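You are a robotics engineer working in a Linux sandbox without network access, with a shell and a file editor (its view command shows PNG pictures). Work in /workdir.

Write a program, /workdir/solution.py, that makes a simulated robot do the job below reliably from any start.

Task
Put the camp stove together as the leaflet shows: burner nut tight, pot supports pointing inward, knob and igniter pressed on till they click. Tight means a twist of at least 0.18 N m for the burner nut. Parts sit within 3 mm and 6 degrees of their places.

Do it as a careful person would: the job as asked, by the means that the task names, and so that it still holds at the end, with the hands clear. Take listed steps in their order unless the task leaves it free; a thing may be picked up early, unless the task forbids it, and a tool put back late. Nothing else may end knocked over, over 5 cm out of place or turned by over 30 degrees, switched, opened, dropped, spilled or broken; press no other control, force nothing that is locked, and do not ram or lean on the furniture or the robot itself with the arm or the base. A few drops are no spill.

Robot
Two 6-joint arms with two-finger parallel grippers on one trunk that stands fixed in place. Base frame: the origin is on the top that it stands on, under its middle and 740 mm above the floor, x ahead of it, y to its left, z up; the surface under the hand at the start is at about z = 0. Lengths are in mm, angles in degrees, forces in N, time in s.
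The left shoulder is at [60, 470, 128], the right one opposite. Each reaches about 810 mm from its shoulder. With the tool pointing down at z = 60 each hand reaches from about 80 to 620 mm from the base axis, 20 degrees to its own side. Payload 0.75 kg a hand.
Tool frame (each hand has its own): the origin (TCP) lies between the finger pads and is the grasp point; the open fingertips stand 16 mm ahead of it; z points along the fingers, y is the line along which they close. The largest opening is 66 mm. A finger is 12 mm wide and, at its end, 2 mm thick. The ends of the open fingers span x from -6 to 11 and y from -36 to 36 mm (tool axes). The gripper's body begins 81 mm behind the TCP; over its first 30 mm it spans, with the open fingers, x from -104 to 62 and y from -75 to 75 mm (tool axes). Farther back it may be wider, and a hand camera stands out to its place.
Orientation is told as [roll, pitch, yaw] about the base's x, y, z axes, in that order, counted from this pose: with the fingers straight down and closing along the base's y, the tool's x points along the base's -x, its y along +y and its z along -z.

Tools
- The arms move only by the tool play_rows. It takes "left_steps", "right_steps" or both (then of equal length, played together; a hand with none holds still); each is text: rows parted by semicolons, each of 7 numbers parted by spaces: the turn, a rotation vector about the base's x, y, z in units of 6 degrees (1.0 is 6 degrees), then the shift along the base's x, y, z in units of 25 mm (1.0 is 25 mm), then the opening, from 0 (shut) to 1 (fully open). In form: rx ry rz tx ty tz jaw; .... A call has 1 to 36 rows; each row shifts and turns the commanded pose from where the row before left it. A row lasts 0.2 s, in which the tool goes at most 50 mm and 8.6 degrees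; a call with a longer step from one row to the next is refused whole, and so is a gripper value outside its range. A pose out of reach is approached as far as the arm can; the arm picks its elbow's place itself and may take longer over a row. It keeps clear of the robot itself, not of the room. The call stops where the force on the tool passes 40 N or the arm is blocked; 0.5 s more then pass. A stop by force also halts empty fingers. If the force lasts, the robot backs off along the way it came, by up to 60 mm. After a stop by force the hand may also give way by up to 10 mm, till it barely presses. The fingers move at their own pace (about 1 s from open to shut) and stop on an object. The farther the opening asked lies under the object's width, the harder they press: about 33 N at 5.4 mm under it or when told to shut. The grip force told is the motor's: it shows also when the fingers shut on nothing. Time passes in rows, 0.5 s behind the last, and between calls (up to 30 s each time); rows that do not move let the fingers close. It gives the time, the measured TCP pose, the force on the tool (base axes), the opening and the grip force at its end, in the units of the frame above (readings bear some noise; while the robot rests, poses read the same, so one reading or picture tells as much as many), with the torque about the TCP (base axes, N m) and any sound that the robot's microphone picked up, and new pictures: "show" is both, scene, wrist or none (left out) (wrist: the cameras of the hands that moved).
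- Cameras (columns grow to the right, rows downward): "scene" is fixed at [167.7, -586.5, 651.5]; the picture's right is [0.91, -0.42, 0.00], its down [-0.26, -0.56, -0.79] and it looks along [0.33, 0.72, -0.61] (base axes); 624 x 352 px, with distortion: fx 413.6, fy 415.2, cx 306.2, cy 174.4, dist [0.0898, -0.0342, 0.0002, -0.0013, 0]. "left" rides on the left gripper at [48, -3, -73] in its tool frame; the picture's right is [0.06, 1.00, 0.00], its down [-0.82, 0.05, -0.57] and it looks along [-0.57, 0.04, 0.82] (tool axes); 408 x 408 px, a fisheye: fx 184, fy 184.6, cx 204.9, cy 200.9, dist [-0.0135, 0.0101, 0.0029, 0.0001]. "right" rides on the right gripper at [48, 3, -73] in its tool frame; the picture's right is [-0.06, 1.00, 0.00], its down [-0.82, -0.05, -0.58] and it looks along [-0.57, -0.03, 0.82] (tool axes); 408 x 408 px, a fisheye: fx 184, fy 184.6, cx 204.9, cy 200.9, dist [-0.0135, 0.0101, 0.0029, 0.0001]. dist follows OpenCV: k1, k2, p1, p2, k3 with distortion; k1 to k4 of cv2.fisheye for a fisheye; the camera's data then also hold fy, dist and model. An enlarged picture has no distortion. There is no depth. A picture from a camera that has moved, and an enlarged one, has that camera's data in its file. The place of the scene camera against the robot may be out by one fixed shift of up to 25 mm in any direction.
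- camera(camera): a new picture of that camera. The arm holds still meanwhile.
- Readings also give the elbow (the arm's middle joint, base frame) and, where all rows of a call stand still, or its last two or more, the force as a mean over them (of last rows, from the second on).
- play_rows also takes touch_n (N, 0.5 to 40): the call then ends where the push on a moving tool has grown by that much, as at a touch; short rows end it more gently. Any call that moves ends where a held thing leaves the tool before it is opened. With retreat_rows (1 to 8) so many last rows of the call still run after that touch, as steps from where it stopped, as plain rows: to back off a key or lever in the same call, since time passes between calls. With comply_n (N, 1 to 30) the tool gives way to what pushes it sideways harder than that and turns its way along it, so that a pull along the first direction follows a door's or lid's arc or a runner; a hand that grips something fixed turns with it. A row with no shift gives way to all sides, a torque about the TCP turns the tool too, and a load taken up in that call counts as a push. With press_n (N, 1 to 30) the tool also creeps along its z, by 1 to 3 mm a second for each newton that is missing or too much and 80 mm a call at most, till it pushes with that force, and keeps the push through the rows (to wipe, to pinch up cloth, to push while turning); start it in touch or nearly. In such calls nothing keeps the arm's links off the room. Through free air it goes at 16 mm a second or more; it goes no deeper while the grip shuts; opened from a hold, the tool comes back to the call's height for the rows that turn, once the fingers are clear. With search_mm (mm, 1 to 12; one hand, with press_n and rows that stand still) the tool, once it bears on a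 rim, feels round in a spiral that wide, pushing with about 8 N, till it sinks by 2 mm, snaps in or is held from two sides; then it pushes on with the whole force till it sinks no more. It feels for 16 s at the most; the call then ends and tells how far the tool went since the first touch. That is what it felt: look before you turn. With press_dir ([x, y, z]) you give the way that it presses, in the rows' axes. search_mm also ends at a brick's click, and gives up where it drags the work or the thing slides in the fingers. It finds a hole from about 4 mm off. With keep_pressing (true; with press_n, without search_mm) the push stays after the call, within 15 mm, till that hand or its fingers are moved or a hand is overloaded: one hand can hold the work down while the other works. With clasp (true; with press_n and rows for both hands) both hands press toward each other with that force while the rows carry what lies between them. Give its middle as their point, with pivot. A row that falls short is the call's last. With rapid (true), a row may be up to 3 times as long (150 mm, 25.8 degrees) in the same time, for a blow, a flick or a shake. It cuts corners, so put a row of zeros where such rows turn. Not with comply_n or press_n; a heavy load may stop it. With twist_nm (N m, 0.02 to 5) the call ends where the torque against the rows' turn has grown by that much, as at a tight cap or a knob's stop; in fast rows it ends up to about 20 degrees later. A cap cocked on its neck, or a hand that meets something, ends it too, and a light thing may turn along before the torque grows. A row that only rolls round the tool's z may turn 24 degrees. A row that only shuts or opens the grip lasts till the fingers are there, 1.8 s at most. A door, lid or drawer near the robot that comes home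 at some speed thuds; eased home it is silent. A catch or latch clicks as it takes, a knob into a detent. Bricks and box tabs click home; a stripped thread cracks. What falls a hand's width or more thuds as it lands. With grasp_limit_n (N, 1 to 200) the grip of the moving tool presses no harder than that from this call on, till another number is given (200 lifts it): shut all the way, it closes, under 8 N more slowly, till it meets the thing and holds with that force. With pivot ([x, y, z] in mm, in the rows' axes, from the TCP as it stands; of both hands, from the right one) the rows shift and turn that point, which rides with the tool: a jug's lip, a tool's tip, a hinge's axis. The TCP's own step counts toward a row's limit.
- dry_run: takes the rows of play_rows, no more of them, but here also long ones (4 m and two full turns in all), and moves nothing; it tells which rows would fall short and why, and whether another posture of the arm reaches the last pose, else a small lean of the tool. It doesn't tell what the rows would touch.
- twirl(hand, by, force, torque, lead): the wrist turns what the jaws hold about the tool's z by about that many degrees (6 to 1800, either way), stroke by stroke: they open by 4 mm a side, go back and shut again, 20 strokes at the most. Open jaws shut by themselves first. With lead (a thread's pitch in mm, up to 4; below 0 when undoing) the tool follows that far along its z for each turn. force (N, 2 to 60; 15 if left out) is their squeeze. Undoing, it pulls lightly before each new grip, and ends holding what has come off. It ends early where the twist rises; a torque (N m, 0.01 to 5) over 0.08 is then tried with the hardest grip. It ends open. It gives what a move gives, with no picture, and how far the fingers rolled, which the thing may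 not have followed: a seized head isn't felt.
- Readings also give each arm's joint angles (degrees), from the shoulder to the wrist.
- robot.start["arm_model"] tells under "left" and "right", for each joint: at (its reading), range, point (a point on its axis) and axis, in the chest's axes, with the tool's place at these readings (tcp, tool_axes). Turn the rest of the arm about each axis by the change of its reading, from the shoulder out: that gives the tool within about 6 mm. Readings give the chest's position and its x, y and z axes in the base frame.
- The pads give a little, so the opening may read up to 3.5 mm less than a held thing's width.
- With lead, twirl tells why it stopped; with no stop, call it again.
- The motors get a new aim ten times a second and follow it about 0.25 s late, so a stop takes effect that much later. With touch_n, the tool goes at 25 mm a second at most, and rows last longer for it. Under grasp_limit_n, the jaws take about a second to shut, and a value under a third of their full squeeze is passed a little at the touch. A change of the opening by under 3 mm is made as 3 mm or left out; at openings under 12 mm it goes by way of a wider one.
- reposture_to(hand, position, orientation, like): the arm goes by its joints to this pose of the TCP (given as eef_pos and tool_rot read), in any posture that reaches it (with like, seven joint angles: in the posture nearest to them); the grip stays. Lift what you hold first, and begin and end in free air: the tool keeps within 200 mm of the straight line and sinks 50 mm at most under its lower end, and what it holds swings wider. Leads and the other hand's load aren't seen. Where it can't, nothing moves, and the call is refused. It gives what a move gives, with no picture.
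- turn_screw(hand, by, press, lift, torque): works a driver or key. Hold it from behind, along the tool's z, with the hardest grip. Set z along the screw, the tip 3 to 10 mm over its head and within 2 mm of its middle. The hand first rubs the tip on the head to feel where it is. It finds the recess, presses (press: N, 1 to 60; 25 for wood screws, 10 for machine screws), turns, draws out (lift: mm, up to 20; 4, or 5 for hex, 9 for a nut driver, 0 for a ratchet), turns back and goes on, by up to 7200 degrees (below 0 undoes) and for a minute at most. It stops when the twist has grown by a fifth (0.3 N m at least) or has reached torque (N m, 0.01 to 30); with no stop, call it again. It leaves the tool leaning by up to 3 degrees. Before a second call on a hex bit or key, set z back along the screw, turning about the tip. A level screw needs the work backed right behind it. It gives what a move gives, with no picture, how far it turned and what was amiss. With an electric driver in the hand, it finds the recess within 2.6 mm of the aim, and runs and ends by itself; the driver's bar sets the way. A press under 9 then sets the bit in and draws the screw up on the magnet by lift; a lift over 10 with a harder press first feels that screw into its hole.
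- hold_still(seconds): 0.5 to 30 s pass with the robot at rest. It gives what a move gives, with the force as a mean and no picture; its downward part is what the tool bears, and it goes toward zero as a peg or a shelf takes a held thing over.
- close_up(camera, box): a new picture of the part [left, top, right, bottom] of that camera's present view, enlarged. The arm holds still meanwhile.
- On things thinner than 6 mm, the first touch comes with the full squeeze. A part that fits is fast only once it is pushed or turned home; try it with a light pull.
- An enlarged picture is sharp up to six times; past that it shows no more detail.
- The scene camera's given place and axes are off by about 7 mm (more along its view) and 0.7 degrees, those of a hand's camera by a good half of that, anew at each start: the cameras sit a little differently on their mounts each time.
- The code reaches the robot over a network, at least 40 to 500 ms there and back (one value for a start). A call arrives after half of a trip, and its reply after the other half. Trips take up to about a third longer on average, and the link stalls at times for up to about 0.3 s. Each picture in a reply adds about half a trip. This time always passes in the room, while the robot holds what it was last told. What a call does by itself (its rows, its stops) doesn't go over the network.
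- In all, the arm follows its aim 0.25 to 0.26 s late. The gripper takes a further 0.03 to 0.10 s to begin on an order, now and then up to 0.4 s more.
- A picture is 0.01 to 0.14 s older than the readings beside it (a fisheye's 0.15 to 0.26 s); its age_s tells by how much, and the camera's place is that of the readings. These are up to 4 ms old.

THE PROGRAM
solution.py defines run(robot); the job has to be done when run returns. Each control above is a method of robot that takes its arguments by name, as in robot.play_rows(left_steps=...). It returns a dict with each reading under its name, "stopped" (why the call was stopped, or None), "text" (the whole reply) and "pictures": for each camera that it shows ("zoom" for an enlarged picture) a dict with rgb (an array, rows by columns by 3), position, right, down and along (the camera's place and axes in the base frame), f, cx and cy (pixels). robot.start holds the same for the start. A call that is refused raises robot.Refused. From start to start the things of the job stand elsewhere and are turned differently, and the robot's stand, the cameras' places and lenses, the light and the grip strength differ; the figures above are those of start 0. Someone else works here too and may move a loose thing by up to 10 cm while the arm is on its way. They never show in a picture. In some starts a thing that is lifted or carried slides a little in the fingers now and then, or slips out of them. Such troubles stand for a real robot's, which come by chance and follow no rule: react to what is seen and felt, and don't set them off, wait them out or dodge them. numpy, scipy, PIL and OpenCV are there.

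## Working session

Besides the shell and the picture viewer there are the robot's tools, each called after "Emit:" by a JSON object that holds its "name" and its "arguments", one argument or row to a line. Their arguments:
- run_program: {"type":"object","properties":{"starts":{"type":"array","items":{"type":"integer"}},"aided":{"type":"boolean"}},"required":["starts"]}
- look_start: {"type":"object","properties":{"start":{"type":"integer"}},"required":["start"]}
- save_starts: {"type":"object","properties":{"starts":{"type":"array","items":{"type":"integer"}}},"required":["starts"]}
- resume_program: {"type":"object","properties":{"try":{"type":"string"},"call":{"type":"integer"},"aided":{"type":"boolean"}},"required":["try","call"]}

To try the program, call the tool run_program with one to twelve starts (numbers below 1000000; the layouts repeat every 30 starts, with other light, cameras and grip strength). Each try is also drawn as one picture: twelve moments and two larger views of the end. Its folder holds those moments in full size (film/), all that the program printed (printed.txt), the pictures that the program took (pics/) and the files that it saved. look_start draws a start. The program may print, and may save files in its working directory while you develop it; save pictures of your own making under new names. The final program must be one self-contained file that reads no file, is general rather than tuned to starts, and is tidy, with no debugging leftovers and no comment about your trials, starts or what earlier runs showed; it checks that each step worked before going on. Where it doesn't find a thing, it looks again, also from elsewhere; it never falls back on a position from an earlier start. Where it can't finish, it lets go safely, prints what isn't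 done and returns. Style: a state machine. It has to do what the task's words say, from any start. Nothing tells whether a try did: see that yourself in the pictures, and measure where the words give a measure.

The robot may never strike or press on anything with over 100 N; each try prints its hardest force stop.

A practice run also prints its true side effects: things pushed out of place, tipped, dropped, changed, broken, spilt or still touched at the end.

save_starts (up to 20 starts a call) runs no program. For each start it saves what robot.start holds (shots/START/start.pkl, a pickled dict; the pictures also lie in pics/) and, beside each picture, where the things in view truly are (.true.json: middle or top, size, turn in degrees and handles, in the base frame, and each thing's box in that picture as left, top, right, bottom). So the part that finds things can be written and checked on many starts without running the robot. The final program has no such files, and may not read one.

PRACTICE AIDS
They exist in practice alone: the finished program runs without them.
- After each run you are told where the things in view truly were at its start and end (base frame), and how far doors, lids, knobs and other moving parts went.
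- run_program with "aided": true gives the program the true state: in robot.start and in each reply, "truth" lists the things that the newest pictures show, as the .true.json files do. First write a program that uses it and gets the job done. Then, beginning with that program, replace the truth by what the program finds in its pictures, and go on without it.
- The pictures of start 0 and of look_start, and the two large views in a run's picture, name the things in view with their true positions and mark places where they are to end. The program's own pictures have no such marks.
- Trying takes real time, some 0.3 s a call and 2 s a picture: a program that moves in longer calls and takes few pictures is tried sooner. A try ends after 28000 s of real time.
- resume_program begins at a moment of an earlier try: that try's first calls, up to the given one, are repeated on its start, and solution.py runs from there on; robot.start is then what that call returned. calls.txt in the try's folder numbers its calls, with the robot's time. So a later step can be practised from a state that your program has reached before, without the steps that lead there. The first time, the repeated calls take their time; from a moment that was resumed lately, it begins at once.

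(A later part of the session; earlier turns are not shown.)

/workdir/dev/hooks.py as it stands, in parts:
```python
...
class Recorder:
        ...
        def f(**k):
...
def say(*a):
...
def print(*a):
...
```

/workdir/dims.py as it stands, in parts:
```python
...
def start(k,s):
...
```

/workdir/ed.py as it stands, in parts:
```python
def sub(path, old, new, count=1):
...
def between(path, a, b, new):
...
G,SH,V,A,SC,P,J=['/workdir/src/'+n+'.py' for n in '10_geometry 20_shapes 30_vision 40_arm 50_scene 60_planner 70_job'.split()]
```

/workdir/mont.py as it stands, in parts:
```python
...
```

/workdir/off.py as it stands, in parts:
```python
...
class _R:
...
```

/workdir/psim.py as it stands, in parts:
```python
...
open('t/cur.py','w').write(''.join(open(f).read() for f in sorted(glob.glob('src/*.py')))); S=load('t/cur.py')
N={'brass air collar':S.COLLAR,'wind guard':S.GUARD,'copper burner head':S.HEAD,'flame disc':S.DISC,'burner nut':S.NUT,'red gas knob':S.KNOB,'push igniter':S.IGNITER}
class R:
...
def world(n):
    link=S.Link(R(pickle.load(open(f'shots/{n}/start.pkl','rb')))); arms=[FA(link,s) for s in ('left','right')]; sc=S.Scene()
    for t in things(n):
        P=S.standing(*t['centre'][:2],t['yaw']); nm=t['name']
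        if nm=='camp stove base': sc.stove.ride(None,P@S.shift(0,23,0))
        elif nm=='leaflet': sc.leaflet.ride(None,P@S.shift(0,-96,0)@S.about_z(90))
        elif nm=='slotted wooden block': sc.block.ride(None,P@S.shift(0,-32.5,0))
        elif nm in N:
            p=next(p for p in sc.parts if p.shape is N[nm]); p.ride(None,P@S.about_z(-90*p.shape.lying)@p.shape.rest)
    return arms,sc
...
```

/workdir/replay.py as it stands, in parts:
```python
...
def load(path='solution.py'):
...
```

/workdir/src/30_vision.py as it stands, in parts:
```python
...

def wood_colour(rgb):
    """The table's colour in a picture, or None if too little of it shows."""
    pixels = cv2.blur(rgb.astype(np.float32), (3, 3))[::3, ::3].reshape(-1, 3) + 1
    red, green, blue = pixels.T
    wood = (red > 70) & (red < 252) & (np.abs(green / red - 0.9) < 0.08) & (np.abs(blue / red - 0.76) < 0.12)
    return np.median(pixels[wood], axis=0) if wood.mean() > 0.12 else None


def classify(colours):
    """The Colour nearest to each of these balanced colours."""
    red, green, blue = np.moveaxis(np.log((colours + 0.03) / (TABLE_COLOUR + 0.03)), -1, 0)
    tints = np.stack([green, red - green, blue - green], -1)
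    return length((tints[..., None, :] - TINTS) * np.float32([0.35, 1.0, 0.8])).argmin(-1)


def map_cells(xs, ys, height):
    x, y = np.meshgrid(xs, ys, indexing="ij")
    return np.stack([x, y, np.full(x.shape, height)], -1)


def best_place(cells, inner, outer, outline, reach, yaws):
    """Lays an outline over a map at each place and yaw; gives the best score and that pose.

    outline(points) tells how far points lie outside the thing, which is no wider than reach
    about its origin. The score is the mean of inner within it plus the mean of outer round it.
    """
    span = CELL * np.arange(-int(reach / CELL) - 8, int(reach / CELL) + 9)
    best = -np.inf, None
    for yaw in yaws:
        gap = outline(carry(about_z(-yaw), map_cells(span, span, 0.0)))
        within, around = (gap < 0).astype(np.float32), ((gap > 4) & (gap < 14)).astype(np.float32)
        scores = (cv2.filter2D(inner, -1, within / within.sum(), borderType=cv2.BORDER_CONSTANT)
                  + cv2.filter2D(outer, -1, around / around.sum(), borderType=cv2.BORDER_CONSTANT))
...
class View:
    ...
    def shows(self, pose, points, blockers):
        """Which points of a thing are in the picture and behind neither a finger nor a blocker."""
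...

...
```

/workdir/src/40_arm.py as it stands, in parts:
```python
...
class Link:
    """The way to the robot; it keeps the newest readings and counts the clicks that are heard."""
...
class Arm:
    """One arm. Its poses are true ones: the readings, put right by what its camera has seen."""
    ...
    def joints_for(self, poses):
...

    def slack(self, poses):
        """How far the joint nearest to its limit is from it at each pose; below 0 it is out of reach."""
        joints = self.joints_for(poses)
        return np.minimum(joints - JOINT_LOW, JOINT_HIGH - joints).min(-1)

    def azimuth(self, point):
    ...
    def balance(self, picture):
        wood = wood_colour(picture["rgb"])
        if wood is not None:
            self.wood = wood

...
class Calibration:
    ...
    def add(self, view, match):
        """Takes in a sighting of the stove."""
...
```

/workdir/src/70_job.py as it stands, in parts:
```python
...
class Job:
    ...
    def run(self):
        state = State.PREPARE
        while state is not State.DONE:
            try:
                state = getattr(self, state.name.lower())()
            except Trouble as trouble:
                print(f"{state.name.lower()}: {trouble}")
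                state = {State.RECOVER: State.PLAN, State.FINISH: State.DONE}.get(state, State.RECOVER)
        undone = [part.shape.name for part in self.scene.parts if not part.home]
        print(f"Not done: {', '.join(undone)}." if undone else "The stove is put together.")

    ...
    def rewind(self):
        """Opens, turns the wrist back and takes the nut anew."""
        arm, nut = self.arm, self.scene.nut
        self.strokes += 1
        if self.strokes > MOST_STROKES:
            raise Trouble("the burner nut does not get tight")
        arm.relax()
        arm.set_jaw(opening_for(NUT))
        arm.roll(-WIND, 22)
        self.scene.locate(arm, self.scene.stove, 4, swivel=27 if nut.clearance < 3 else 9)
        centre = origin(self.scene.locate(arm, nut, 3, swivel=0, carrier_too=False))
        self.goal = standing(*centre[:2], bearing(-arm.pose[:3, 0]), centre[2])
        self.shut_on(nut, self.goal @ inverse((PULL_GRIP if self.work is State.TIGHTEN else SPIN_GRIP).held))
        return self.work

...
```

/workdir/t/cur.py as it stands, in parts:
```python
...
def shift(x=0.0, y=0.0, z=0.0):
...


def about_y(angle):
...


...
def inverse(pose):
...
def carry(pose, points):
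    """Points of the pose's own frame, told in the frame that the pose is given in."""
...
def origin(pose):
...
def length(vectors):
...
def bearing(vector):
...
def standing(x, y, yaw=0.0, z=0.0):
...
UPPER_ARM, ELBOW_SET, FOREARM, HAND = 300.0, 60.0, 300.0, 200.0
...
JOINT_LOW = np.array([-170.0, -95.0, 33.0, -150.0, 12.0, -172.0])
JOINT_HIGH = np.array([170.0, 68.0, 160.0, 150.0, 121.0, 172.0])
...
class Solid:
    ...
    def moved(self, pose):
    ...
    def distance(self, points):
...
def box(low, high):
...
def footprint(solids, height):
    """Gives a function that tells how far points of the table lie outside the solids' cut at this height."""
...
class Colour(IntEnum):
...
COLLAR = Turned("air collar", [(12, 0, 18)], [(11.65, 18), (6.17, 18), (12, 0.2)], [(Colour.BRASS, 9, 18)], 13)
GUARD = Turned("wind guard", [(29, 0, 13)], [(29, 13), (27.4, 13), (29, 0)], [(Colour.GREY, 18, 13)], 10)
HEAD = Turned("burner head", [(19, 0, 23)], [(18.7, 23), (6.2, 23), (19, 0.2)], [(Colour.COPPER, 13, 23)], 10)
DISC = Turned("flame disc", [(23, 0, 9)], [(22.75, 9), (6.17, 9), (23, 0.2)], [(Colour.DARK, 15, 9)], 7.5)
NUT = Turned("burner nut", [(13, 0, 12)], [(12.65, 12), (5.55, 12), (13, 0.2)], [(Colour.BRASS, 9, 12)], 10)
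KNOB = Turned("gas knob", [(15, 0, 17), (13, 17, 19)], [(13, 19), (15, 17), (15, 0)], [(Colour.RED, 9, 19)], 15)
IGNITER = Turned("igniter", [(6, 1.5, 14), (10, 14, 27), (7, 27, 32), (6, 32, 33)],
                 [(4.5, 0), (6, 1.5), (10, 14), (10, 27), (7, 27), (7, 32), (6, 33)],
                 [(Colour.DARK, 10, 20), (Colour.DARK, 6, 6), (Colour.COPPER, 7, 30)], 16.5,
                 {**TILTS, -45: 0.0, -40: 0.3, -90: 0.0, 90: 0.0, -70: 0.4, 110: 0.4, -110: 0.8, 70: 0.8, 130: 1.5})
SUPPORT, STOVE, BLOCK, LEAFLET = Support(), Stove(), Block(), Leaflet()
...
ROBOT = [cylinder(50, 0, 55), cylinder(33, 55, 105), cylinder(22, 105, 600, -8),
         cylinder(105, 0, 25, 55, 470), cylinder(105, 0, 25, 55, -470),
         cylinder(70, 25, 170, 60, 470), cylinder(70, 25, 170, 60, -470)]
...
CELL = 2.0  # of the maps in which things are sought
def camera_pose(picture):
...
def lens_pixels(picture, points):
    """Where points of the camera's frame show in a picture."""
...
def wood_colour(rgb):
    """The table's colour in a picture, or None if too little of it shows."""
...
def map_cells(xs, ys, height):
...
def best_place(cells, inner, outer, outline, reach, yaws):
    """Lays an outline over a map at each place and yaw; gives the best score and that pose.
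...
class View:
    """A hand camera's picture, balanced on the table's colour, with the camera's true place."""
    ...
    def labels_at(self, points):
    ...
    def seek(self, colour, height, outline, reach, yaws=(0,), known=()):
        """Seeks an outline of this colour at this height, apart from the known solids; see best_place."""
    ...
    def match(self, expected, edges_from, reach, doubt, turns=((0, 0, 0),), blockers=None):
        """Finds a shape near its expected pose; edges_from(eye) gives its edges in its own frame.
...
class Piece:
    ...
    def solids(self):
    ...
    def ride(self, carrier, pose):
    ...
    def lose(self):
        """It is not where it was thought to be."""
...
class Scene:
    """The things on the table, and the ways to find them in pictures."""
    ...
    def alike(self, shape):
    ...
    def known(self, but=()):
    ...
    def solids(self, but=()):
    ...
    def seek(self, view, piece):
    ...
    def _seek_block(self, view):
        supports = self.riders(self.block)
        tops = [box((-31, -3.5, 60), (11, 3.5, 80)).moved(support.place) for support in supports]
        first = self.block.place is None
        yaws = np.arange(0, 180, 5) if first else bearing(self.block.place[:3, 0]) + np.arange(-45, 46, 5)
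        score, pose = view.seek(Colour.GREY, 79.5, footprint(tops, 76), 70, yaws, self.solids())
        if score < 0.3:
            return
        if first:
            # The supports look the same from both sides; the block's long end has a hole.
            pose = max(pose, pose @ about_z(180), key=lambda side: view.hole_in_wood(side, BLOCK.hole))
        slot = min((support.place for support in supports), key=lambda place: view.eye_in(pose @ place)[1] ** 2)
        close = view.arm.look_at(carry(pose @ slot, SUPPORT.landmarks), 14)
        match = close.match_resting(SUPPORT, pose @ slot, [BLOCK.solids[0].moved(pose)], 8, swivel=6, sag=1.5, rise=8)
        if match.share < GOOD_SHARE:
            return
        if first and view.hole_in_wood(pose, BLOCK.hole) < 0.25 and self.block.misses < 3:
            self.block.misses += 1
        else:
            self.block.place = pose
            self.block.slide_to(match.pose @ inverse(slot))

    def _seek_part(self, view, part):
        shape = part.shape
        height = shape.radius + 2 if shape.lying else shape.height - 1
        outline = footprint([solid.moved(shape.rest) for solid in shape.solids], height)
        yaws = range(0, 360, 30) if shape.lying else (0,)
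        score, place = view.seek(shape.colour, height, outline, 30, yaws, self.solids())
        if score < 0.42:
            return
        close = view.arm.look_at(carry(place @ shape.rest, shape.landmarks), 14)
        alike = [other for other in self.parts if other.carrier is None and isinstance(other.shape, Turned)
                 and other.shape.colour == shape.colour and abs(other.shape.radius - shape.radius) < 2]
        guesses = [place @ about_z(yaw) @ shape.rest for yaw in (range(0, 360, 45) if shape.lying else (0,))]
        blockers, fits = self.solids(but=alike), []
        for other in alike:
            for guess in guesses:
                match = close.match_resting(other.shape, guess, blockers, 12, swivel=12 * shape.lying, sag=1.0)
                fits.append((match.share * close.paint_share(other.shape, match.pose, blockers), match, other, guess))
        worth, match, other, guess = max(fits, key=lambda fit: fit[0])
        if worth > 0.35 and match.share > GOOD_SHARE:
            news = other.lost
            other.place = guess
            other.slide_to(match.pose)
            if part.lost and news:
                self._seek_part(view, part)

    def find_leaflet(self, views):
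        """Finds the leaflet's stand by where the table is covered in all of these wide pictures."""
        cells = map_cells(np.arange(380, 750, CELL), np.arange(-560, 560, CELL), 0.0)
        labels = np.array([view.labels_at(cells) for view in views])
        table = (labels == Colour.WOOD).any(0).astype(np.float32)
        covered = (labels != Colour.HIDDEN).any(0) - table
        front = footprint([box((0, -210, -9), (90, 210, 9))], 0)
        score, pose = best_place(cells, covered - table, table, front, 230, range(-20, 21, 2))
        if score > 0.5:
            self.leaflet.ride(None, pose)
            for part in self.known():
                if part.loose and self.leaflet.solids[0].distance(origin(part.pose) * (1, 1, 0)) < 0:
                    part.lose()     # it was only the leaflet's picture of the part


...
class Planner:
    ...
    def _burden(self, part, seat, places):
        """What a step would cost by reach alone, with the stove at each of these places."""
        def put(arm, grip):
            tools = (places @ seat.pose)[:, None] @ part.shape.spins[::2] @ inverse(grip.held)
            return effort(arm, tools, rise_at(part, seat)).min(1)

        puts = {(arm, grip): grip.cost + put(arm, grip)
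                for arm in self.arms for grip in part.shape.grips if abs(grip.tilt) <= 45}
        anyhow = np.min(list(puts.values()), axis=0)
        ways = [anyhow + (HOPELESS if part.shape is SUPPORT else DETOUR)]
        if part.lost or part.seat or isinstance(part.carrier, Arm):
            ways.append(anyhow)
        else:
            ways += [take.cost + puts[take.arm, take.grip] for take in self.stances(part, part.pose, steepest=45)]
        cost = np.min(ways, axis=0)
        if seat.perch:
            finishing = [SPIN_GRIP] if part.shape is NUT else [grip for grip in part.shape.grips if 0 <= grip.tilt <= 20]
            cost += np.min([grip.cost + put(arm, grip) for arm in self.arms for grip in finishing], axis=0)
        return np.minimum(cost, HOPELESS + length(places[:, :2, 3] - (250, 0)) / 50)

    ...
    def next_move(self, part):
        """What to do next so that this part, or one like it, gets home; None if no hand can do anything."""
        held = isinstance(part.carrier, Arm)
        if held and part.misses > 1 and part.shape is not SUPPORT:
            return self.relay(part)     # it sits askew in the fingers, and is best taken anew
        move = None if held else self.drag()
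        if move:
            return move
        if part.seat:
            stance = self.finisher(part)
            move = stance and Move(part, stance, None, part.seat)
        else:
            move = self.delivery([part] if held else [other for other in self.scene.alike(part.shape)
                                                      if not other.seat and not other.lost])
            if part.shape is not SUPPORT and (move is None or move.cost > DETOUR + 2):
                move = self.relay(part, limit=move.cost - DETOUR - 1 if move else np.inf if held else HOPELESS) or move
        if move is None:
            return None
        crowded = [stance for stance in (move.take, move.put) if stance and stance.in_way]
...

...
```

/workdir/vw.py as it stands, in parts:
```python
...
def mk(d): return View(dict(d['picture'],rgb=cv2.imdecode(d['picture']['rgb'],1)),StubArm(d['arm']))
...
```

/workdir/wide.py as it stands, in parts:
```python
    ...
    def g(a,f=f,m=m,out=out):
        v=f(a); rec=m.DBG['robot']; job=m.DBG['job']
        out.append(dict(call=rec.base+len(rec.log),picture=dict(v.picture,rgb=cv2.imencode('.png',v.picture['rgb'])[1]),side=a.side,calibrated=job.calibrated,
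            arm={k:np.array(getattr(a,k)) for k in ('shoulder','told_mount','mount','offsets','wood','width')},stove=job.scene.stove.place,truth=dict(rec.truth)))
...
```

```bash
cd /workdir; cat > t/l2.py <<'EOF'
from vw import *
def geo(picture):
    cells = map_cells(np.arange(100, 500, 8), np.arange(-440, 440, 8), 0.0).reshape(-1, 3)
    px = np.rint(lens_pixels(picture, carry(inverse(camera_pose(picture)), cells))).astype(int)
    x, y = px[length(px - (picture["cx"], picture["cy"])) < 150].T
    p = cv2.blur(picture["rgb"].astype(np.float32), (3, 3))[y, x] + 1
    r,g,b = p.T
    ok = (r > 70) & (g/r > .75) & (g < r) & (b/r > .55) & (b < g)
    return np.median(p[ok],axis=0), ok.sum(), ok.mean(), np.mean(r[ok]>250)
rows=[]
for s in sorted(glob.glob('shots/*/start.pkl'),key=lambda s:int(s.split('/')[1])):
    st=pickle.load(open(s,'rb'))
    for side in ('left','right'):
        p=st['pictures'][side]; c,n,f,sat=geo(p); o=wood_colour(p['rgb'])
        rows.append((s.split('/')[1]+side[0],c,n,f,sat,o))
for run in sorted(glob.glob('runs/*/wide.pkl')):
    for d in pickle.load(open(run,'rb')):
        p=dict(d['picture'],rgb=cv2.imdecode(d['picture']['rgb'],1)); c,n,f,sat=geo(p); rows.append((run[5:16]+' %d'%d['call'],c,n,f,sat,wood_colour(p['rgb'])))
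C=np.array([r[1] for r in rows]); np.set_printoptions(precision=3)
for k,v in (('r',C[:,0]),('g/r',C[:,1]/C[:,0]),('b/r',C[:,2]/C[:,0]),('n',[r[2] for r in rows]),('f',[r[3] for r in rows]),('sat',[r[4] for r in rows])): print(k,np.percentile(v,[0,1,5,50,95,99,100]))
D=np.array([np.log(r[5]/r[1]) if r[5] is not None else [np.nan]*3 for r in rows]); T=np.c_[D[:,1],D[:,0]-D[:,1],D[:,2]-D[:,1]]
print(np.nanpercentile(T,[1,5,50,95,99],axis=0))
for r,t in zip(rows,T):
    if not abs(t[2])<.04: print(r[0],r[1].round(),r[5],t)
EOF
python3 - < t/l2.py 2>&1 | cut -c1-140 | head -70
```

```text
r [132.278 144.4   161.417 195.333 227.994 241.374 255.   ]
g/r [0.783 0.81  0.864 0.907 0.945 0.982 0.985]
b/r [0.595 0.642 0.682 0.761 0.827 0.879 0.887]
n [ 259.    324.89  442.3  1662.   2639.55 3141.69 3869.  ]
f [0.445 0.506 0.576 0.751 0.972 1.    1.   ]
sat [0.    0.    0.    0.    0.001 0.187 0.748]
[[-0.061 -0.076 -0.009]
 [-0.028 -0.028 -0.004]
 [ 0.002 -0.     0.001]
 [ 0.044  0.003  0.043]
 [ 0.083  0.006  0.109]]
3r [201. 177. 142.] [199.778 177.333 149.111] [ 0.001 -0.008  0.048]
6r [186. 157. 124.] [184.556 162.444 135.889] [ 0.033 -0.042  0.061]
63r [189. 167. 127.] [185.222 171.111 135.889] [ 0.022 -0.041  0.043]
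65r [205. 166. 132.] [186.333 162.889 144.111] [-0.019 -0.074  0.105]
96l [203. 200. 176.] None [nan nan nan]
98l [255. 236. 198.] None [nan nan nan]
021_start35 64 [143. 126.  95.] [154.556 139.778 113.889] [ 0.106 -0.028  0.075]
023_start42 48 [147. 131. 102.] [154.222 142.667 118.556] [ 0.083 -0.034  0.067]
023_start42 54 [138. 124.  97.] [148.778 139.    117.222] [ 0.112 -0.04   0.077]
023_start43 51 [190. 172. 138.] [196.778 184.222 154.111] [ 0.066 -0.032  0.048]
023_start43 54 [186. 170. 136.] [196.556 183.667 152.889] [ 0.076 -0.023  0.041]
024_start32 44 [203. 176. 140.] [192.556 171.444 142.444] [-0.026 -0.028  0.044]
024_start34 9 [190. 187. 168.] None [nan nan nan]
024_start34 59 [180. 177. 158.] None [nan nan nan]
024_start34 64 [173. 170. 153.] None [nan nan nan]
024_start34 67 [175. 172. 155.] None [nan nan nan]
024_start36 67 [192. 170. 136.] [186.667 173.    144.889] [ 0.017 -0.044  0.042]
024_start44 55 [254. 242. 209.] None [nan nan nan]
024_start65 20 [198. 161. 129.] [170.111 145.889 127.889] [-0.097 -0.056  0.092]
024_start65 36 [208. 169. 134.] None [nan nan nan]
024_start65 47 [213. 173. 138.] [187.778 163.    142.889] [-0.059 -0.068  0.091]
024_start65 55 [193. 156. 124.] [172.889 150.667 134.056] [-0.032 -0.076  0.111]
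024_start65 59 [188. 153. 120.] [172.556 149.611 134.667] [-0.019 -0.067  0.133]
024_start65 61 [183. 143. 109.] [171.444 148.667 134.556] [ 0.037 -0.102  0.174]
024_start65 63 [209. 169. 135.] [187.778 164.667 146.222] [-0.029 -0.078  0.108]
024_start65 65 [201. 163. 130.] [167.333 145.778 129.   ] [-0.113 -0.071  0.102]
024_start65 89 [203. 165. 131.] [189.333 165.444 145.333] [ 0.005 -0.077  0.103]
024_start65 91 [196. 158. 126.] None [nan nan nan]
024_start65 94 [196. 159. 127.] [178.333 155.111 136.222] [-0.023 -0.07   0.096]
024_start65 96 [191. 155. 123.] [172.111 149.111 133.889] [-0.037 -0.067  0.12 ]
024_start65 99 [180. 144. 112.] [167.667 145.778 130.111] [ 0.013 -0.082  0.136]
024_start65 102 [202. 164. 131.] [177.889 155.667 137.556] [-0.051 -0.076  0.103]
024_start65 104 [199. 162. 129.] [164.778 141.889 124.333] [-0.13  -0.059  0.091]
024_start72 48 [145. 127. 102.] [153.333 138.    116.889] [ 0.084 -0.03   0.049]
024_start72 54 [164. 145. 118.] [172.222 156.    133.556] [ 0.074 -0.027  0.049]
```

```bash
cd /workdir; cat > t/e4.py <<'EOF'
from ed import *
between(V,'def wood_colour(rgb):','def classify(','''def map_cells(xs, ys, height):
    x, y = np.meshgrid(xs, ys, indexing="ij")
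    return np.stack([x, y, np.full(x.shape, height)], -1)


def wood_colour(picture):
    """The table's colour in a wide picture, or None if too little of it shows."""
    cells = map_cells(np.arange(100, 500, 8), np.arange(-440, 440, 8), 0.0).reshape(-1, 3)
    pixels = np.rint(lens_pixels(picture, carry(inverse(camera_pose(picture)), cells))).astype(int)
    x, y = pixels[length(pixels - (picture["cx"], picture["cy"])) < 150].T
    colours = cv2.blur(picture["rgb"].astype(np.float32), (3, 3))[y, x] + 1
    red, green, blue = colours.T
    wood = (red > 70) & (np.abs(green / red - 0.9) < 0.18) & (np.abs(blue / green - 0.82) < 0.16)
    return np.median(colours[wood], axis=0) if wood.sum() > 100 else None


''')
s=open(V).read()
dup='''def map_cells(xs, ys, height):
    x, y = np.meshgrid(xs, ys, indexing="ij")
    return np.stack([x, y, np.full(x.shape, height)], -1)


'''
i=s.rindex(dup); assert s.count(dup)==2; s=s[:i]+s[i+len(dup):]; open(V,'w').write(s)
sub(A,'wood = wood_colour(picture["rgb"])','wood = wood_colour(picture)')
EOF
cat ed.py; python3 - < t/e4.py; grep -n "def wood_colour" -B6 -A16 src/30_vision.py; cat shots/65/pics/000_right.true.json | head -c 900
```

```text
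def sub(path, old, new, count=1):
    s=open(path).read(); assert old in s, (path, old); open(path,'w').write(s.replace(old,new,count))
def between(path, a, b, new):
    s=open(path).read(); i=s.index(a); j=s.index(b,i) if b else len(s); open(path,'w').write(s[:i]+new+s[j:])
G,SH,V,A,SC,P,J=['/workdir/src/'+n+'.py' for n in '10_geometry 20_shapes 30_vision 40_arm 50_scene 60_planner 70_job'.split()]
27-
28-def map_cells(xs, ys, height):
29-    x, y = np.meshgrid(xs, ys, indexing="ij")
30-    return np.stack([x, y, np.full(x.shape, height)], -1)
31-
32-
33:def wood_colour(picture):
34-    """The table's colour in a wide picture, or None if too little of it shows."""
35-    cells = map_cells(np.arange(100, 500, 8), np.arange(-440, 440, 8), 0.0).reshape(-1, 3)
36-    pixels = np.rint(lens_pixels(picture, carry(inverse(camera_pose(picture)), cells))).astype(int)
37-    x, y = pixels[length(pixels - (picture["cx"], picture["cy"])) < 150].T
38-    colours = cv2.blur(picture["rgb"].astype(np.float32), (3, 3))[y, x] + 1
39-    red, green, blue = colours.T
40-    wood = (red > 70) & (np.abs(green / red - 0.9) < 0.18) & (np.abs(blue / green - 0.82) < 0.16)
41-    return np.median(colours[wood], axis=0) if wood.sum() > 100 else None
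42-
43-
44-def classify(colours):
45-    """The Colour nearest to each of these balanced colours."""
46-    red, green, blue = np.moveaxis(np.log((colours + 0.03) / (TABLE_COLOUR + 0.03)), -1, 0)
47-    tints = np.stack([green, red - green, blue - green], -1)
48-    return length((tints[..., None, :] - TINTS) * np.float32([0.35, 1.0, 0.8])).argmin(-1)
49-
{"time_s": 0.0, "things": [{"name": "camp stove base", "centre": [407.0, -100.0, 43.0], "size": [160.0, 206.0, 85.0], "yaw": -90.0, "tilt": 0, "foot_top_z": [0.0, 85.0], "box": [256, 60, 354, 183]}, {"name": "brass air collar", "centre": [364.0, -234.0, 9.0], "size": [24.0, 23.0, 18.0], "yaw": 141.0, "tilt": 0, "foot_top_z": [0.0, 18.0], "box": [223, 108, 240, 124]}, {"name": "wind guard", "centre": [418.0, 197.0, 7.0], "size": [58.0, 58.0, 13.0], "yaw": -142.0, "tilt": 0, "foot_top_z": [0.0, 13.0], "box": [387, 123, 409, 156]}, {"name": "copper burner head", "centre": [389.0, 105.0, 12.0], "size": [38.0, 36.0, 23.0], "yaw": 18.0, "tilt": 0, "foot_top_z": [0.0, 23.0], "box": [369, 114, 393, 141]}, {"name": "flame disc", "centre": [251.0, 12.0, 5.0], "size": [46.0, 44.0, 9.0], "yaw": 44.0, "tilt": 0, "foot_top_z": [0.0, 9.0], "box": [331, 36, 369, 77]}, {"name": "pot support", "centre": [
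```

```bash
cd /workdir; cat > t/l3.py <<'EOF'
from vw import *
import json,collections
NAMES={'brass air collar':COLLAR,'wind guard':GUARD,'copper burner head':HEAD,'flame disc':DISC,'burner nut':NUT,'red gas knob':KNOB,'push igniter':IGNITER}
def local(v,colour,height,outline,reach,yaws,at,tol):
    R=reach+tol+20
    cells=map_cells(np.arange(at[0]-R,at[0]+R,CELL),np.arange(at[1]-R,at[1]+R,CELL),height); labels=v.labels_at(cells)
    if (v.labels_at(map_cells(at[0]+np.linspace(-1,1,5)*(reach+tol/2),at[1]+np.linspace(-1,1,5)*(reach+tol/2),height))==Colour.HIDDEN).any(): return None
    if length(np.r_[at[:2],0]-origin(v.camera))>400: return None
    gains=np.full(len(Colour),0.3,np.float32); gains[[Colour.WOOD,Colour.HIDDEN,colour]]=-0.3,-0.5,1.0
    return best_place(cells,gains[labels],-(labels==colour).astype(np.float32),outline,reach,yaws)[0]
S=collections.defaultdict(list)
def test(tag,v,things,tol):
    for t in things:
        n=t['name']; c=np.array(t['centre']); s=None
        if n in NAMES:
            sh=NAMES[n]; h=sh.radius+2 if sh.lying else sh.height-1
            s=local(v,sh.colour,h,footprint([x.moved(sh.rest) for x in sh.solids],h),30,range(0,360,30) if sh.lying else (0,),c,tol)
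        elif n=='slotted wooden block':
            p=standing(*c[:2],t['yaw'])@shift(0,-32.5); tops=[box((-31,-3.5,60),(11,3.5,80)).moved(k) for k in BLOCK.slots]
            s=local(v,Colour.GREY,79.5,footprint(tops,76),70,t['yaw']+np.arange(-7,8,5),origin(p),tol)
        elif n=='camp stove base':
            p=standing(*c[:2],t['yaw'])@shift(0,23); s=local(v,Colour.GREEN,STOVE.top,footprint(STOVE.solids[:2],10),80,[t['yaw']],origin(p),tol+40) 
        if s is not None: S[n].append((s,tag))
for s in sorted(glob.glob('shots/*/start.pkl'),key=lambda s:int(s.split('/')[1])):
    r=_R() if False else None
    class R: start=pickle.load(open(s,'rb')); Refused=Exception
    link=Link(R)
    for side in ('left','right'):
        a=Arm(link,side); v=View(R.start['pictures'][side],a)
        test(s.split('/')[1]+side[0],v,json.load(open(s.replace('start.pkl','pics/000_%s.true.json'%side)))['things'],14)
for run in sorted(glob.glob('runs/*/wide.pkl')):
    W=[d for d in pickle.load(open(run,'rb')) if d['calibrated']][:12]; vs=[]
    for d in W:
        w=wood_colour(dict(d['picture'],rgb=cv2.imdecode(d['picture']['rgb'],1))); d['arm']['wood']=w; v=mk(d); vs.append(v)
        test(run[5:16]+':%d'%d['call'],v,d['truth'].values(),0)
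    sc=Scene(); f=best_place; got=[]
    import off
    off.best_place=lambda *a:(got.append(f(*a)),got[-1])[1]
    sc.find_leaflet(vs); off.best_place=f; t=W[-1]['truth'].get('leaflet')
    print(run[5:16],'leaflet %.2f'%got[0][0],origin(got[0][1]),round(bearing(got[0][1][:3,0])),t and (np.array(t['centre'])-origin(got[0][1]),t['yaw']+90))
for n,l in S.items():
    l.sort(); print(n,len(l),np.percentile([x[0] for x in l],[2,10,25,50]).round(2).tolist(),[(round(float(a),2),b) for a,b in l[:7]])
EOF
time python3 - < t/l3.py 2>&1 | cut -c1-300
```

```text
021_start31 leaflet 1.51 [ 630. -140.    0.] 0 (array([ 87.,   2., 133.]), -1.0)
021_start33 leaflet 1.39 [478.  82.   0.] -2 (array([ 93., -12., 133.]), -3.0)
021_start35 leaflet 1.46 [ 598. -144.    0.] 2 (array([101.,   9., 133.]), 2.0)
021_start37 leaflet 1.46 [530.  24.   0.] 0 (array([ 87.,   9., 133.]), -1.0)
023_start38 leaflet 1.44 [ 558. -172.    0.] -4 (array([ 98.,  -5., 133.]), -4.0)
023_start39 leaflet 1.48 [536. -16.   0.] -2 (array([ 93.,  -3., 133.]), -2.0)
023_start40 leaflet 1.35 [ 522. -124.    0.] 4 (array([ 87.,   9., 133.]), 4.0)
023_start41 leaflet 1.42 [512. -16.   0.] -2 (array([ 79.,   0., 133.]), -1.0)
023_start42 leaflet 1.53 [634.  76.   0.] -2 (array([ 90., -11., 133.]), -3.0)
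023_start43 leaflet 1.53 [620.  12.   0.] 0 (array([ 91.,  -3., 133.]), -1.0)
024_start30 leaflet 1.52 [622.  56.   0.] 0 (array([ 93.,  -5., 133.]), 0.0)
024_start32 leaflet 1.40 [506.  66.   0.] 6 (array([ 90.,   6., 133.]), 5.0)
024_start34 leaflet 1.54 [612.  60.   0.] -8 (array([ 94.,  -8., 133.]), -7.0)
024_start36 leaflet 1.36 [498. 114.   0.] 6 (array([ 85.,  11., 133.]), 5.0)
024_start37 leaflet 1.45 [532.  24.   0.] 0 (array([ 85.,   9., 133.]), -1.0)
024_start44 leaflet 1.49 [646.  12.   0.] 0 (array([ 87.,  12., 133.]), 1.0)
024_start61 leaflet 1.51 [ 630. -142.    0.] 0 (array([ 87.,   4., 133.]), -1.0)
024_start65 leaflet 1.51 [ 602. -144.    0.] 2 (array([ 97.,   9., 133.]), 2.0)
024_start72 leaflet 1.56 [634.  76.   0.] -2 (array([ 90., -11., 133.]), -3.0)
024_start73 leaflet 1.54 [618.  12.   0.] 0 (array([ 93.,  -3., 133.]), -1.0)
brass air collar 82 [0.87, 0.91, 0.94, 0.97] [(0.85, '024_start73:41'), (0.86, '023_start38:69'), (0.87, '021_start31:78'), (0.88, '021_start33:83'), (0.89, '021_start37:61'), (0.89, '103l'), (0.9, '023_start38:73')]
wind guard 84 [0.89, 0.93, 0.95, 0.96] [(0.84, '98l'), (0.89, '62l'), (0.89, '30l'), (0.91, '0l'), (0.92, '023_start43:42'), (0.92, '42l'), (0.92, '024_start73:41')]
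flame disc 71 [0.88, 0.9, 0.93, 0.95] [(0.87, '41r'), (0.87, '0l'), (0.88, '104l'), (0.89, '024_start30:74'), (0.9, '65l'), (0.9, '94l'), (0.9, '14l')]
push igniter 82 [0.67, 0.69, 0.72, 0.78] [(0.66, '023_start41:42'), (0.66, '31r'), (0.67, '021_start37:42'), (0.67, '101r'), (0.67, '024_start61:68'), (0.68, '024_start72:48'), (0.68, '91r')]
burner nut 71 [0.62, 0.85, 0.94, 0.97] [(0.02, '93l'), (0.57, '61l'), (0.69, '123l'), (0.72, '31l'), (0.81, '021_start33:81'), (0.82, '1l'), (0.84, '021_start31:76')]
copper burner head 73 [0.76, 0.85, 0.89, 0.94] [(0.05, '023_start38:34'), (0.74, '021_start31:58'), (0.79, '021_start33:64'), (0.8, '024_start61:58'), (0.83, '024_start44:76'), (0.85, '024_start30:67'), (0.85, '023_start40:78')]
red gas knob 71 [0.92, 0.98, 1.0, 1.0] [(0.9, '5l'), (0.92, '65l'), (0.94, '35l'), (0.98, '024_start32:44'), (0.98, '024_start44:72'), (0.98, '023_start40:80'), (0.98, '024_start32:61')]
slotted wooden block 15 [0.55, 0.57, 0.6, 0.62] [(0.55, '021_start31:68'), (0.57, '023_start40:63'), (0.58, '021_start31:64'), (0.6, '023_start43:54'), (0.61, '021_start37:54'), (0.61, '024_start37:54'), (0.62, '021_start31:66')]
camp stove base 1 [0.91, 0.91, 0.91, 0.91] [(0.91, '024_start30:67')]
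real	0m38.185s
user	0m37.177s
sys	0m1.027s
```

```bash
cd /workdir; cat > t/l4.py <<'EOF'
from vw import *
tops=[box((-31,-3.5,60),(11,3.5,80)).moved(k) for k in BLOCK.slots]
for run in sorted(glob.glob('runs/*/wide.pkl')):
    W=[d for d in pickle.load(open(run,'rb')) if d['calibrated']][:12]; out=[]
    for d in W:
        if d['side']!='right': continue
        d['arm']['wood']=wood_colour(dict(d['picture'],rgb=cv2.imdecode(d['picture']['rgb'],1))); v=mk(d)
        t=W[-1]['truth']['slotted wooden block']; p=standing(*t['centre'][:2],t['yaw'])@shift(0,-32.5)
        s,q=v.seek(Colour.GREY,79.5,footprint(tops,76),70,np.arange(0,180,5),ROBOT+[x.moved(d['stove']) for x in STOVE.solids])
        out.append('%.2f%s'%(s,'*' if length(origin(q)-origin(p))<20 else ' '))
    print(run[5:16],*out)
def pose(r,s):
    p=shift(*r[s+'_eef_pos']); p[:3,:3]=Rotation.from_euler('xyz',r[s+'_tool_rot'],degrees=True).as_matrix(); return p@about_y(180)
L=[]
for run in sorted(glob.glob('runs/02[34]_*')):
    d=pickle.load(open(run+'/log.pkl','rb')); st=d['start']
    for i,(n,k,r) in enumerate(d['log']):
        for s in ('left','right'):
            if n=='play_rows' and s+'_steps' in k and not isinstance(r,tuple):
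                sh=np.add(st['arm_model'][s]['point'][1],st['chest position']); p=pose(r,s); w=origin(p)-200*p[:3,2]
                u=(w-sh)[:2]; t=np.clip(-sh[:2]@u/(u@u),0,1); L.append((length(sh[:2]+t*u),run[5:],i+1,s,w.round(),'body' in r['text'],np.array(r[s+'_elbow'])))
L.sort(key=lambda x:x[0])
for l in L[:28]: print(*l)
EOF
python3 - < t/l4.py
```

```text
021_start31 0.30  0.40  0.38* 0.69* 0.70* 0.67*
021_start33 0.65* 0.57* 0.42  0.39  0.32  0.41 
021_start35 0.50  0.43  0.40* 0.68* 0.67* 0.77*
021_start37 0.40  0.42* 0.51  0.45  0.64* 0.71*
023_start38 0.41  0.37  0.39  0.36  0.44* 0.67*
023_start39 0.38  0.64* 0.41  0.35  0.59* 0.39 
023_start40 0.61* 0.39  0.46  0.42  0.39  0.63*
023_start41 0.37  0.72* 0.45  0.43  0.67* 0.37*
023_start42 0.35  0.63* 0.47  0.68* 0.78* 0.79*
023_start43 0.28  0.83* 0.37  0.43  0.81* 0.72*
024_start30 0.66* 0.48* 0.80* 0.50* 0.46  0.32 
024_start32 0.36  0.53* 0.45  0.46  0.48* 0.30 
024_start34 0.70* 0.43* 0.75* 0.42  0.49  0.30 
024_start36 0.40  0.75* 0.43  0.45  0.72* 0.30 
024_start37 0.40  0.46* 0.51  0.45  0.69* 0.72*
024_start44 0.30  0.53* 0.38  0.39  0.52* 0.30 
024_start61 0.30  0.39  0.43* 0.73* 0.83* 0.71*
024_start65 0.46  0.43  0.46* 0.65* 0.72* 0.67*
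024_start72 0.33  0.37  0.34  0.58* 0.60* 0.82*
024_start73 0.27  0.79* 0.38  0.45  0.86* 0.72*
33.59002562894402 024_start30 519 left [ 28. -96. 279.] False [ 45.  203.9 277.9]
33.860327931953144 023_start41 508 right [ 29.  85. 199.] False [  45.2 -204.1  278.2]
33.95224046092632 023_start41 509 right [ 29.  85. 195.] False [  45.1 -202.9  277.2]
34.23426332121197 023_start41 498 right [ 30.  82. 200.] False [  45.8 -206.   281.2]
34.30767200861801 023_start41 510 right [ 30.  86. 190.] False [  45.  -201.8  274.1]
34.36752801676287 024_start30 528 left [ 29. -96. 279.] False [ 45.7 204.  277.1]
34.4473172038766 023_start41 486 right [ 30.  86. 302.] False [  45.8 -213.1  293.9]
34.69682845944552 023_start41 503 right [ 30.  82. 203.] False [  45.7 -206.1  283.1]
34.72912949075665 023_start41 485 right [ 30.  86. 302.] False [  46.2 -214.   295. ]
34.76036050371231 023_start41 504 right [ 30.  83. 205.] False [  45.7 -206.1  283.1]
34.76975450779975 023_start41 495 right [ 30.  85. 203.] False [  45.8 -205.   280.1]
34.800648028233056 023_start41 496 right [ 30.  84. 203.] False [  45.8 -205.   280.1]
35.00188787868282 023_start41 507 right [ 31.  84. 206.] False [  46. -206.  282.]
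35.02979904196569 023_start41 497 right [ 31.  84. 205.] False [  45.8 -206.   281.2]
35.038242807898555 023_start41 493 right [ 31.  84. 205.] False [  46.1 -204.9  280.9]
35.054192442425894 023_start41 494 right [ 31.  84. 202.] False [  45.8 -205.   280.1]
35.07735672581831 023_start41 492 right [ 31.  84. 205.] False [  46.1 -204.9  280.9]
35.08710143298613 023_start41 499 right [ 31.  84. 201.] False [  46. -205.  280.]
35.08775206413181 023_start41 489 right [ 31.  83. 214.] False [  46.1 -208.1  285.8]
35.09123479296586 023_start41 502 right [ 31.  83. 208.] False [  46.1 -206.8  283.1]
35.09930976496665 023_start41 500 right [ 31.  83. 207.] False [  46.1 -206.8  283.1]
35.3088056568451 023_start41 501 right [ 31.  83. 207.] False [  46.1 -206.8  283.1]
35.39094296853695 024_start30 533 left [ 30. -96. 164.] False [ 46.  190.1 251. ]
35.75521052356907 024_start30 534 left [ 31. -96. 187.] False [ 46. 194. 260.]
35.76593235910552 024_start30 532 left [ 31. -96. 165.] False [ 46.  190.1 251. ]
35.80312253989455 024_start30 530 left [ 31. -96. 189.] False [ 46. 195. 260.]
35.83831860318152 023_start41 511 right [ 31.  85. 191.] False [  46.  -201.9  275.2]
35.875955309952715 024_start30 535 left [ 31. -97. 284.] False [ 46.1 202.1 274.9]
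```

```bash
cd /workdir; cat > t/e5.py <<'EOF'
from ed import *
sub(A,'''        """How far the joint nearest to its limit is from it at each pose; below 0 it is out of reach."""
        joints = self.joints_for(poses)
        return np.minimum(joints - JOINT_LOW, JOINT_HIGH - joints).min(-1)
''','''        """How far each pose is from the joints' limits and from bringing the forearm to the trunk; below 0 it is out."""
        joints, shoulder = self.joints_for(poses), self.shoulder[:2]
        reach = poses[..., :2, 3] - HAND * poses[..., :2, 2] - shoulder
        nearest = shoulder + np.clip(-(reach @ shoulder) / (reach ** 2).sum(-1), 0, 1)[..., None] * reach
        return np.minimum(np.minimum(joints - JOINT_LOW, JOINT_HIGH - joints).min(-1), (length(nearest) - 58) / 2)
''')
sub(P,'if part.lost or part.seat or isinstance(part.carrier, Arm):','if part not in self.scene.known() or part.seat or isinstance(part.carrier, Arm):')
sub(P,'''[other for other in self.scene.alike(part.shape)
                                                      if not other.seat and not other.lost])''','''[other for other in self.scene.known()
                                                      if other.shape is part.shape and not other.seat])''')
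sub(SC,'''        if score < 0.3:
            return
        if first:''','''        if score < 0.42:
            return
        if first:''')
sub(SC,'np.arange(380, 750, CELL)','np.arange(420, 750, CELL)')
sub(SC,'''        if score > 0.5:
            self.leaflet.ride(None, pose)
            for part in self.known():
                if part.loose and self.leaflet.solids[0].distance(origin(part.pose) * (1, 1, 0)) < 0:
                    part.lose()     # it was only the leaflet's picture of the part
''','''        if score > 0.9:
            self.leaflet.ride(None, pose)
            for piece in self.known(but=[self.leaflet]):
                if piece.carrier is None and self.leaflet.solids[0].distance(origin(piece.pose) * (1, 1, 0)) < 0:
                    piece.place, piece.lost = None, True    # it was only one of the leaflet's pictures
''')
sub(J,'except Trouble as trouble:','except (Trouble, ValueError) as trouble:')
EOF
python3 - < t/e5.py; FROM=362 python3 replay.py runs/024_start30 own 2>&1 | tail -1; ls t/dbg | head -8; python3 mont.py t/m.png 3 0.55 $(ls t/dbg/036[3-6]* | head -6)
```

```text
cpu 162 s, 620 calls
0363_001.jpg
0364_002.jpg
0366_003.jpg
0376_004.jpg
0378_005.jpg
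0380_006.jpg
0381_007.jpg
0383_008.jpg
```

View /workdir/t/m.png

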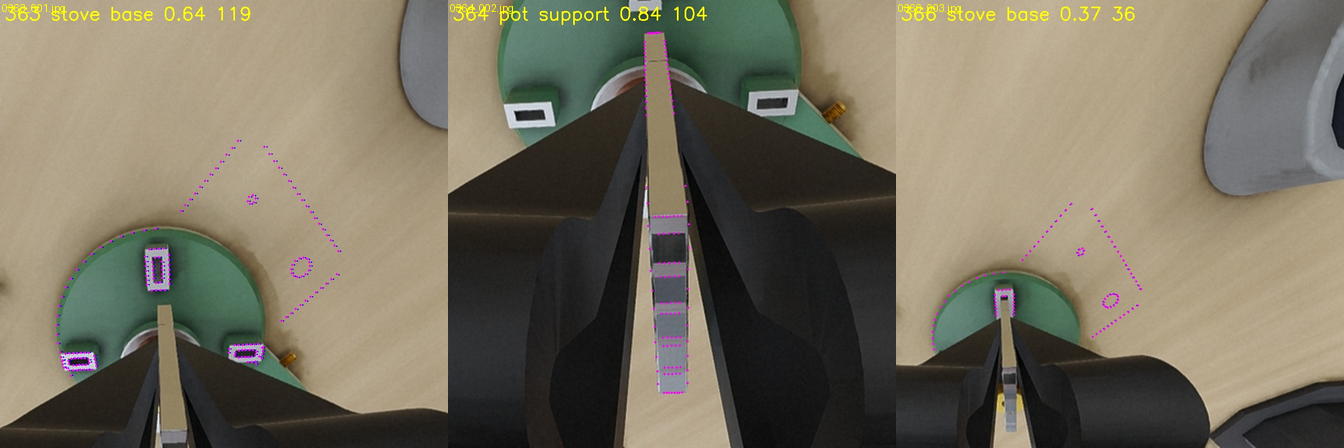

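```bash
cd /workdir; cat > t/sh.py <<'EOF'
import glob,re,collections,numpy as np
S=collections.defaultdict(list)
for f in sorted(glob.glob('runs/02[1-9]_*/say.txt')):
    st=''
    for l in open(f):
        m=re.match(r'\[(\d+) \d+s\] ([A-Z_]+)',l)
        if m: st=m.group(2)
        m=re.match(r'\[(\d+) \d+s\]\s+see (.*?) (\d\.\d\d) (\d+) at',l)
        if m and st not in ('SURVEY',): S[m.group(2)].append((float(m.group(3)),int(m.group(4)),f[5:16],m.group(1),st))
for n,l in S.items():
    l.sort(); print(n,len(l),np.percentile([x[0] for x in l],[1,5,25,50]).round(2))
    for x in l[:40 if n=='stove base' else 9]:
        if not(n=='stove base' and x[2]=='024_start30'): print('     ',*x)
EOF
python3 - < t/sh.py
```

```text
fingers 40 [0.93 0.96 0.98 0.99]
      0.93 71 023_start40 4 PREPARE
      0.94 71 024_start30 4 PREPARE
      0.96 72 024_start44 4 PREPARE
      0.96 72 024_start61 3 PREPARE
      0.96 72 024_start73 4 PREPARE
      0.96 73 021_start31 3 PREPARE
      0.96 73 024_start32 4 PREPARE
      0.97 73 023_start39 4 PREPARE
      0.97 73 023_start42 4 PREPARE
stove base 1243 [0.6  0.87 0.94 0.95]
      0.05 11 021_start35 128 DRAG
      0.07 15 021_start35 101 DRAG
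      0.07 16 021_start35 111 GRIP
      0.07 17 021_start35 150 DRAG
      0.13 31 021_start33 96 DRAG
      0.24 61 023_start43 208 DRAG
      0.77 202 024_start34 26 CALIBRATE
      0.78 198 021_start31 40 CALIBRATE
      0.79 178 021_start33 26 CALIBRATE
      0.8 204 024_start61 40 CALIBRATE
      0.8 208 024_start44 26 CALIBRATE
      0.81 204 023_start38 28 CALIBRATE
air collar 145 [0.61 0.7  0.87 0.91]
      0.0 0 024_start73 74 GRIP
      0.59 48 021_start37 97 CHECK
      0.63 40 024_start37 104 CHECK
      0.64 40 023_start39 119 CHECK
      0.67 42 024_start36 106 CHECK
      0.67 54 023_start42 110 CHECK
      0.7 41 024_start72 113 CHECK
      0.7 44 021_start35 191 CHECK
      0.71 56 024_start61 128 CHECK
wind guard 154 [0.12 0.31 0.7  0.8 ]
      0.08 13 021_start37 145 CHECK
      0.12 18 021_start37 151 CHECK
      0.12 19 021_start37 133 CHECK
      0.15 19 021_start37 127 LOWER
      0.15 21 024_start72 137 LOWER
      0.18 30 021_start37 139 CHECK
      0.23 34 024_start72 137 LOWER
      0.29 42 024_start72 137 LOWER
      0.32 33 021_start37 127 LOWER
burner head 133 [0.65 0.7  0.83 0.87]
      0.65 51 021_start33 188 CHECK
      0.65 51 023_start39 185 CHECK
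      0.66 78 022_start37 137 GRIP
      0.68 53 022_start37 168 CHECK
      0.68 53 024_start34 195 CHECK
      0.69 54 023_start41 189 CHECK
      0.69 54 024_start30 185 CHECK
      0.7 84 024_start37 144 GRIP
      0.71 56 024_start37 173 CHECK
flame disc 128 [0.62 0.69 0.77 0.81]
      0.0 0 024_start61 201 GRIP
      0.61 73 024_start37 177 GRIP
      0.64 76 023_start38 215 GRIP
      0.67 56 024_start37 202 LOWER
      0.68 69 021_start35 262 LIFT
      0.68 79 024_start36 176 GRIP
      0.69 78 021_start35 257 GRIP
      0.7 66 024_start37 189 LIFT
      0.7 83 024_start37 175 GRIP
burner nut 343 [0.58 0.65 0.79 0.83]
      0.0 0 023_start42 210 GRIP
      0.57 53 023_start42 254 GRIP
      0.57 54 023_start43 690 CHECK
      0.57 54 024_start72 637 CHECK
      0.59 55 024_start30 243 GRIP
      0.6 56 023_start38 273 GRIP
      0.6 56 023_start39 248 GRIP
      0.6 56 024_start36 263 GRIP
      0.6 56 024_start37 630 CHECK
pot support 607 [0.66 0.72 0.8  0.84]
      0.51 64 021_start33 519 APPROACH
      0.57 71 024_start34 452 APPROACH
      0.58 72 021_start33 519 APPROACH
      0.58 80 021_start33 519 APPROACH
      0.6 74 023_start42 397 LIFT
      0.62 77 024_start37 515 LOWER
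      0.66 83 021_start33 519 APPROACH
      0.67 83 024_start30 458 LOWER
      0.68 66 023_start39 423 CHECK
igniter 239 [0.68 0.74 0.81 0.85]
      0.0 0 024_start44 482 GRIP
      0.67 69 024_start32 460 LIFT
      0.68 75 023_start41 467 LIFT
      0.69 113 024_start34 507 GRIP
      0.72 79 024_start44 502 LIFT
      0.72 86 024_start36 566 LIFT
      0.72 104 024_start37 584 GRIP
      0.73 83 023_start39 514 LIFT
      0.73 110 024_start44 497 GRIP
gas knob 128 [0.75 0.8  0.84 0.86]
      0.62 48 021_start31 547 APPROACH
      0.74 52 024_start32 524 ALIGN
      0.77 54 024_start32 518 LIFT
      0.78 55 024_start32 521 APPROACH
      0.78 56 024_start32 535 LOWER
      0.79 56 024_start37 610 APPROACH
      0.8 60 024_start34 584 LIFT
      0.8 60 024_start36 639 ALIGN
      0.8 65 023_start39 572 LIFT
```

```bash
cd /workdir; grep -H "left the tool" runs/*/say.txt | grep "<play" | cut -c1-120; grep -H "slipped\|not made out" runs/0{17,18,19,2?}_*/say.txt | cut -c1-140 | head; cut -c1-140 runs/021_start35/say.txt | awk -F'[][ ]' '$2>=283 && $2<=300' | head -30; grep -c "" runs/0*/printed.txt | wc -l
```

```text
runs/017_start0/say.txt:[113 238s]    <play_rows> stopped in row 22 (left hand): the held thing left the tool; the comma
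runs/018_start4/say.txt:[80 143s]    <play_rows> stopped in row 8 (left hand): the held thing left the tool; the command
runs/021_start33/say.txt:[92 149s]    <play_rows> stopped in row 11 (left hand): the held thing left the tool; the comma
runs/021_start35/say.txt:[97 202s]    <play_rows> stopped in row 12 (right hand): the held thing left the tool; the comm
runs/021_start35/say.txt:[124 257s]    <play_rows> stopped in row 13 (right hand): the held thing left the tool; the com
runs/021_start35/say.txt:[146 300s]    <play_rows> stopped in row 8 (right hand): the held thing left the tool; the comm
runs/021_start35/say.txt:[291 578s]    <play_rows> stopped in row 5 (left hand): the held thing left the tool; the comma
runs/024_start34/say.txt:[235 409s]    <play_rows> stopped in row 7 (left hand): the held thing left the tool; the comma
runs/024_start72/say.txt:[235 419s]    <play_rows> stopped in row 1 (left hand): the held thing left the tool; the comma
runs/024_start72/say.txt:[250 447s]    <play_rows> stopped in row 8 (left hand): the held thing left the tool; the comma
[284 563s]     see burner nut 0.89 85 at [433.2  26.4  -0.3] off [ 0.2  0.1  0.  -0.2 -0.7 -0.3]
[286 567s]     see burner nut 0.94 90 at [433.3  26.4   0.8] off [0.2 0.1 0.  0.1 0.  0.8]
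[288 572s]    settle [ 0.6  0.2 -0.6]
[289 573s]    jaw 0 F [ 1.1 -1.   4.2] tw -0.019 w 25.1
[289 573s] LIFT
[290 573s]       truth burner nut [438.0, 31.0, 21.0] -142.0 1
[291 576s]       truth burner nut [439.0, 31.0, 6.0] -144.0 0
[291 578s]    <play_rows> stopped in row 5 (left hand): the held thing left the tool; the commanded pose is now the measured one stopped in 
[291 578s] !!! lift: the left arm was held up (stopped in row 5 (left hand): the held thing left the tool; the commanded pose is now the mea
[291 578s] RECOVER
[295 586s] SURVEY
[297 588s]     seek BRASS 0.98 [428.2  31.8] 0
[298 588s]     see burner nut 0.86 82 at [431.1  29.3  -2. ] off [ 0.1 -0.   0.   2.9 -2.5 -2. ]
[298 588s]   missing [] leaflet [ 600. -144.    0.]
[298 588s] PLAN LIFT burner nut seat right t20 [431.  29.  20.] q[56. -5. 53. -1.] c0.3 -> right t20 [315. -93.  95.] q[ 99.  15.  51. -61.]
[298 588s] GRIP
63
```

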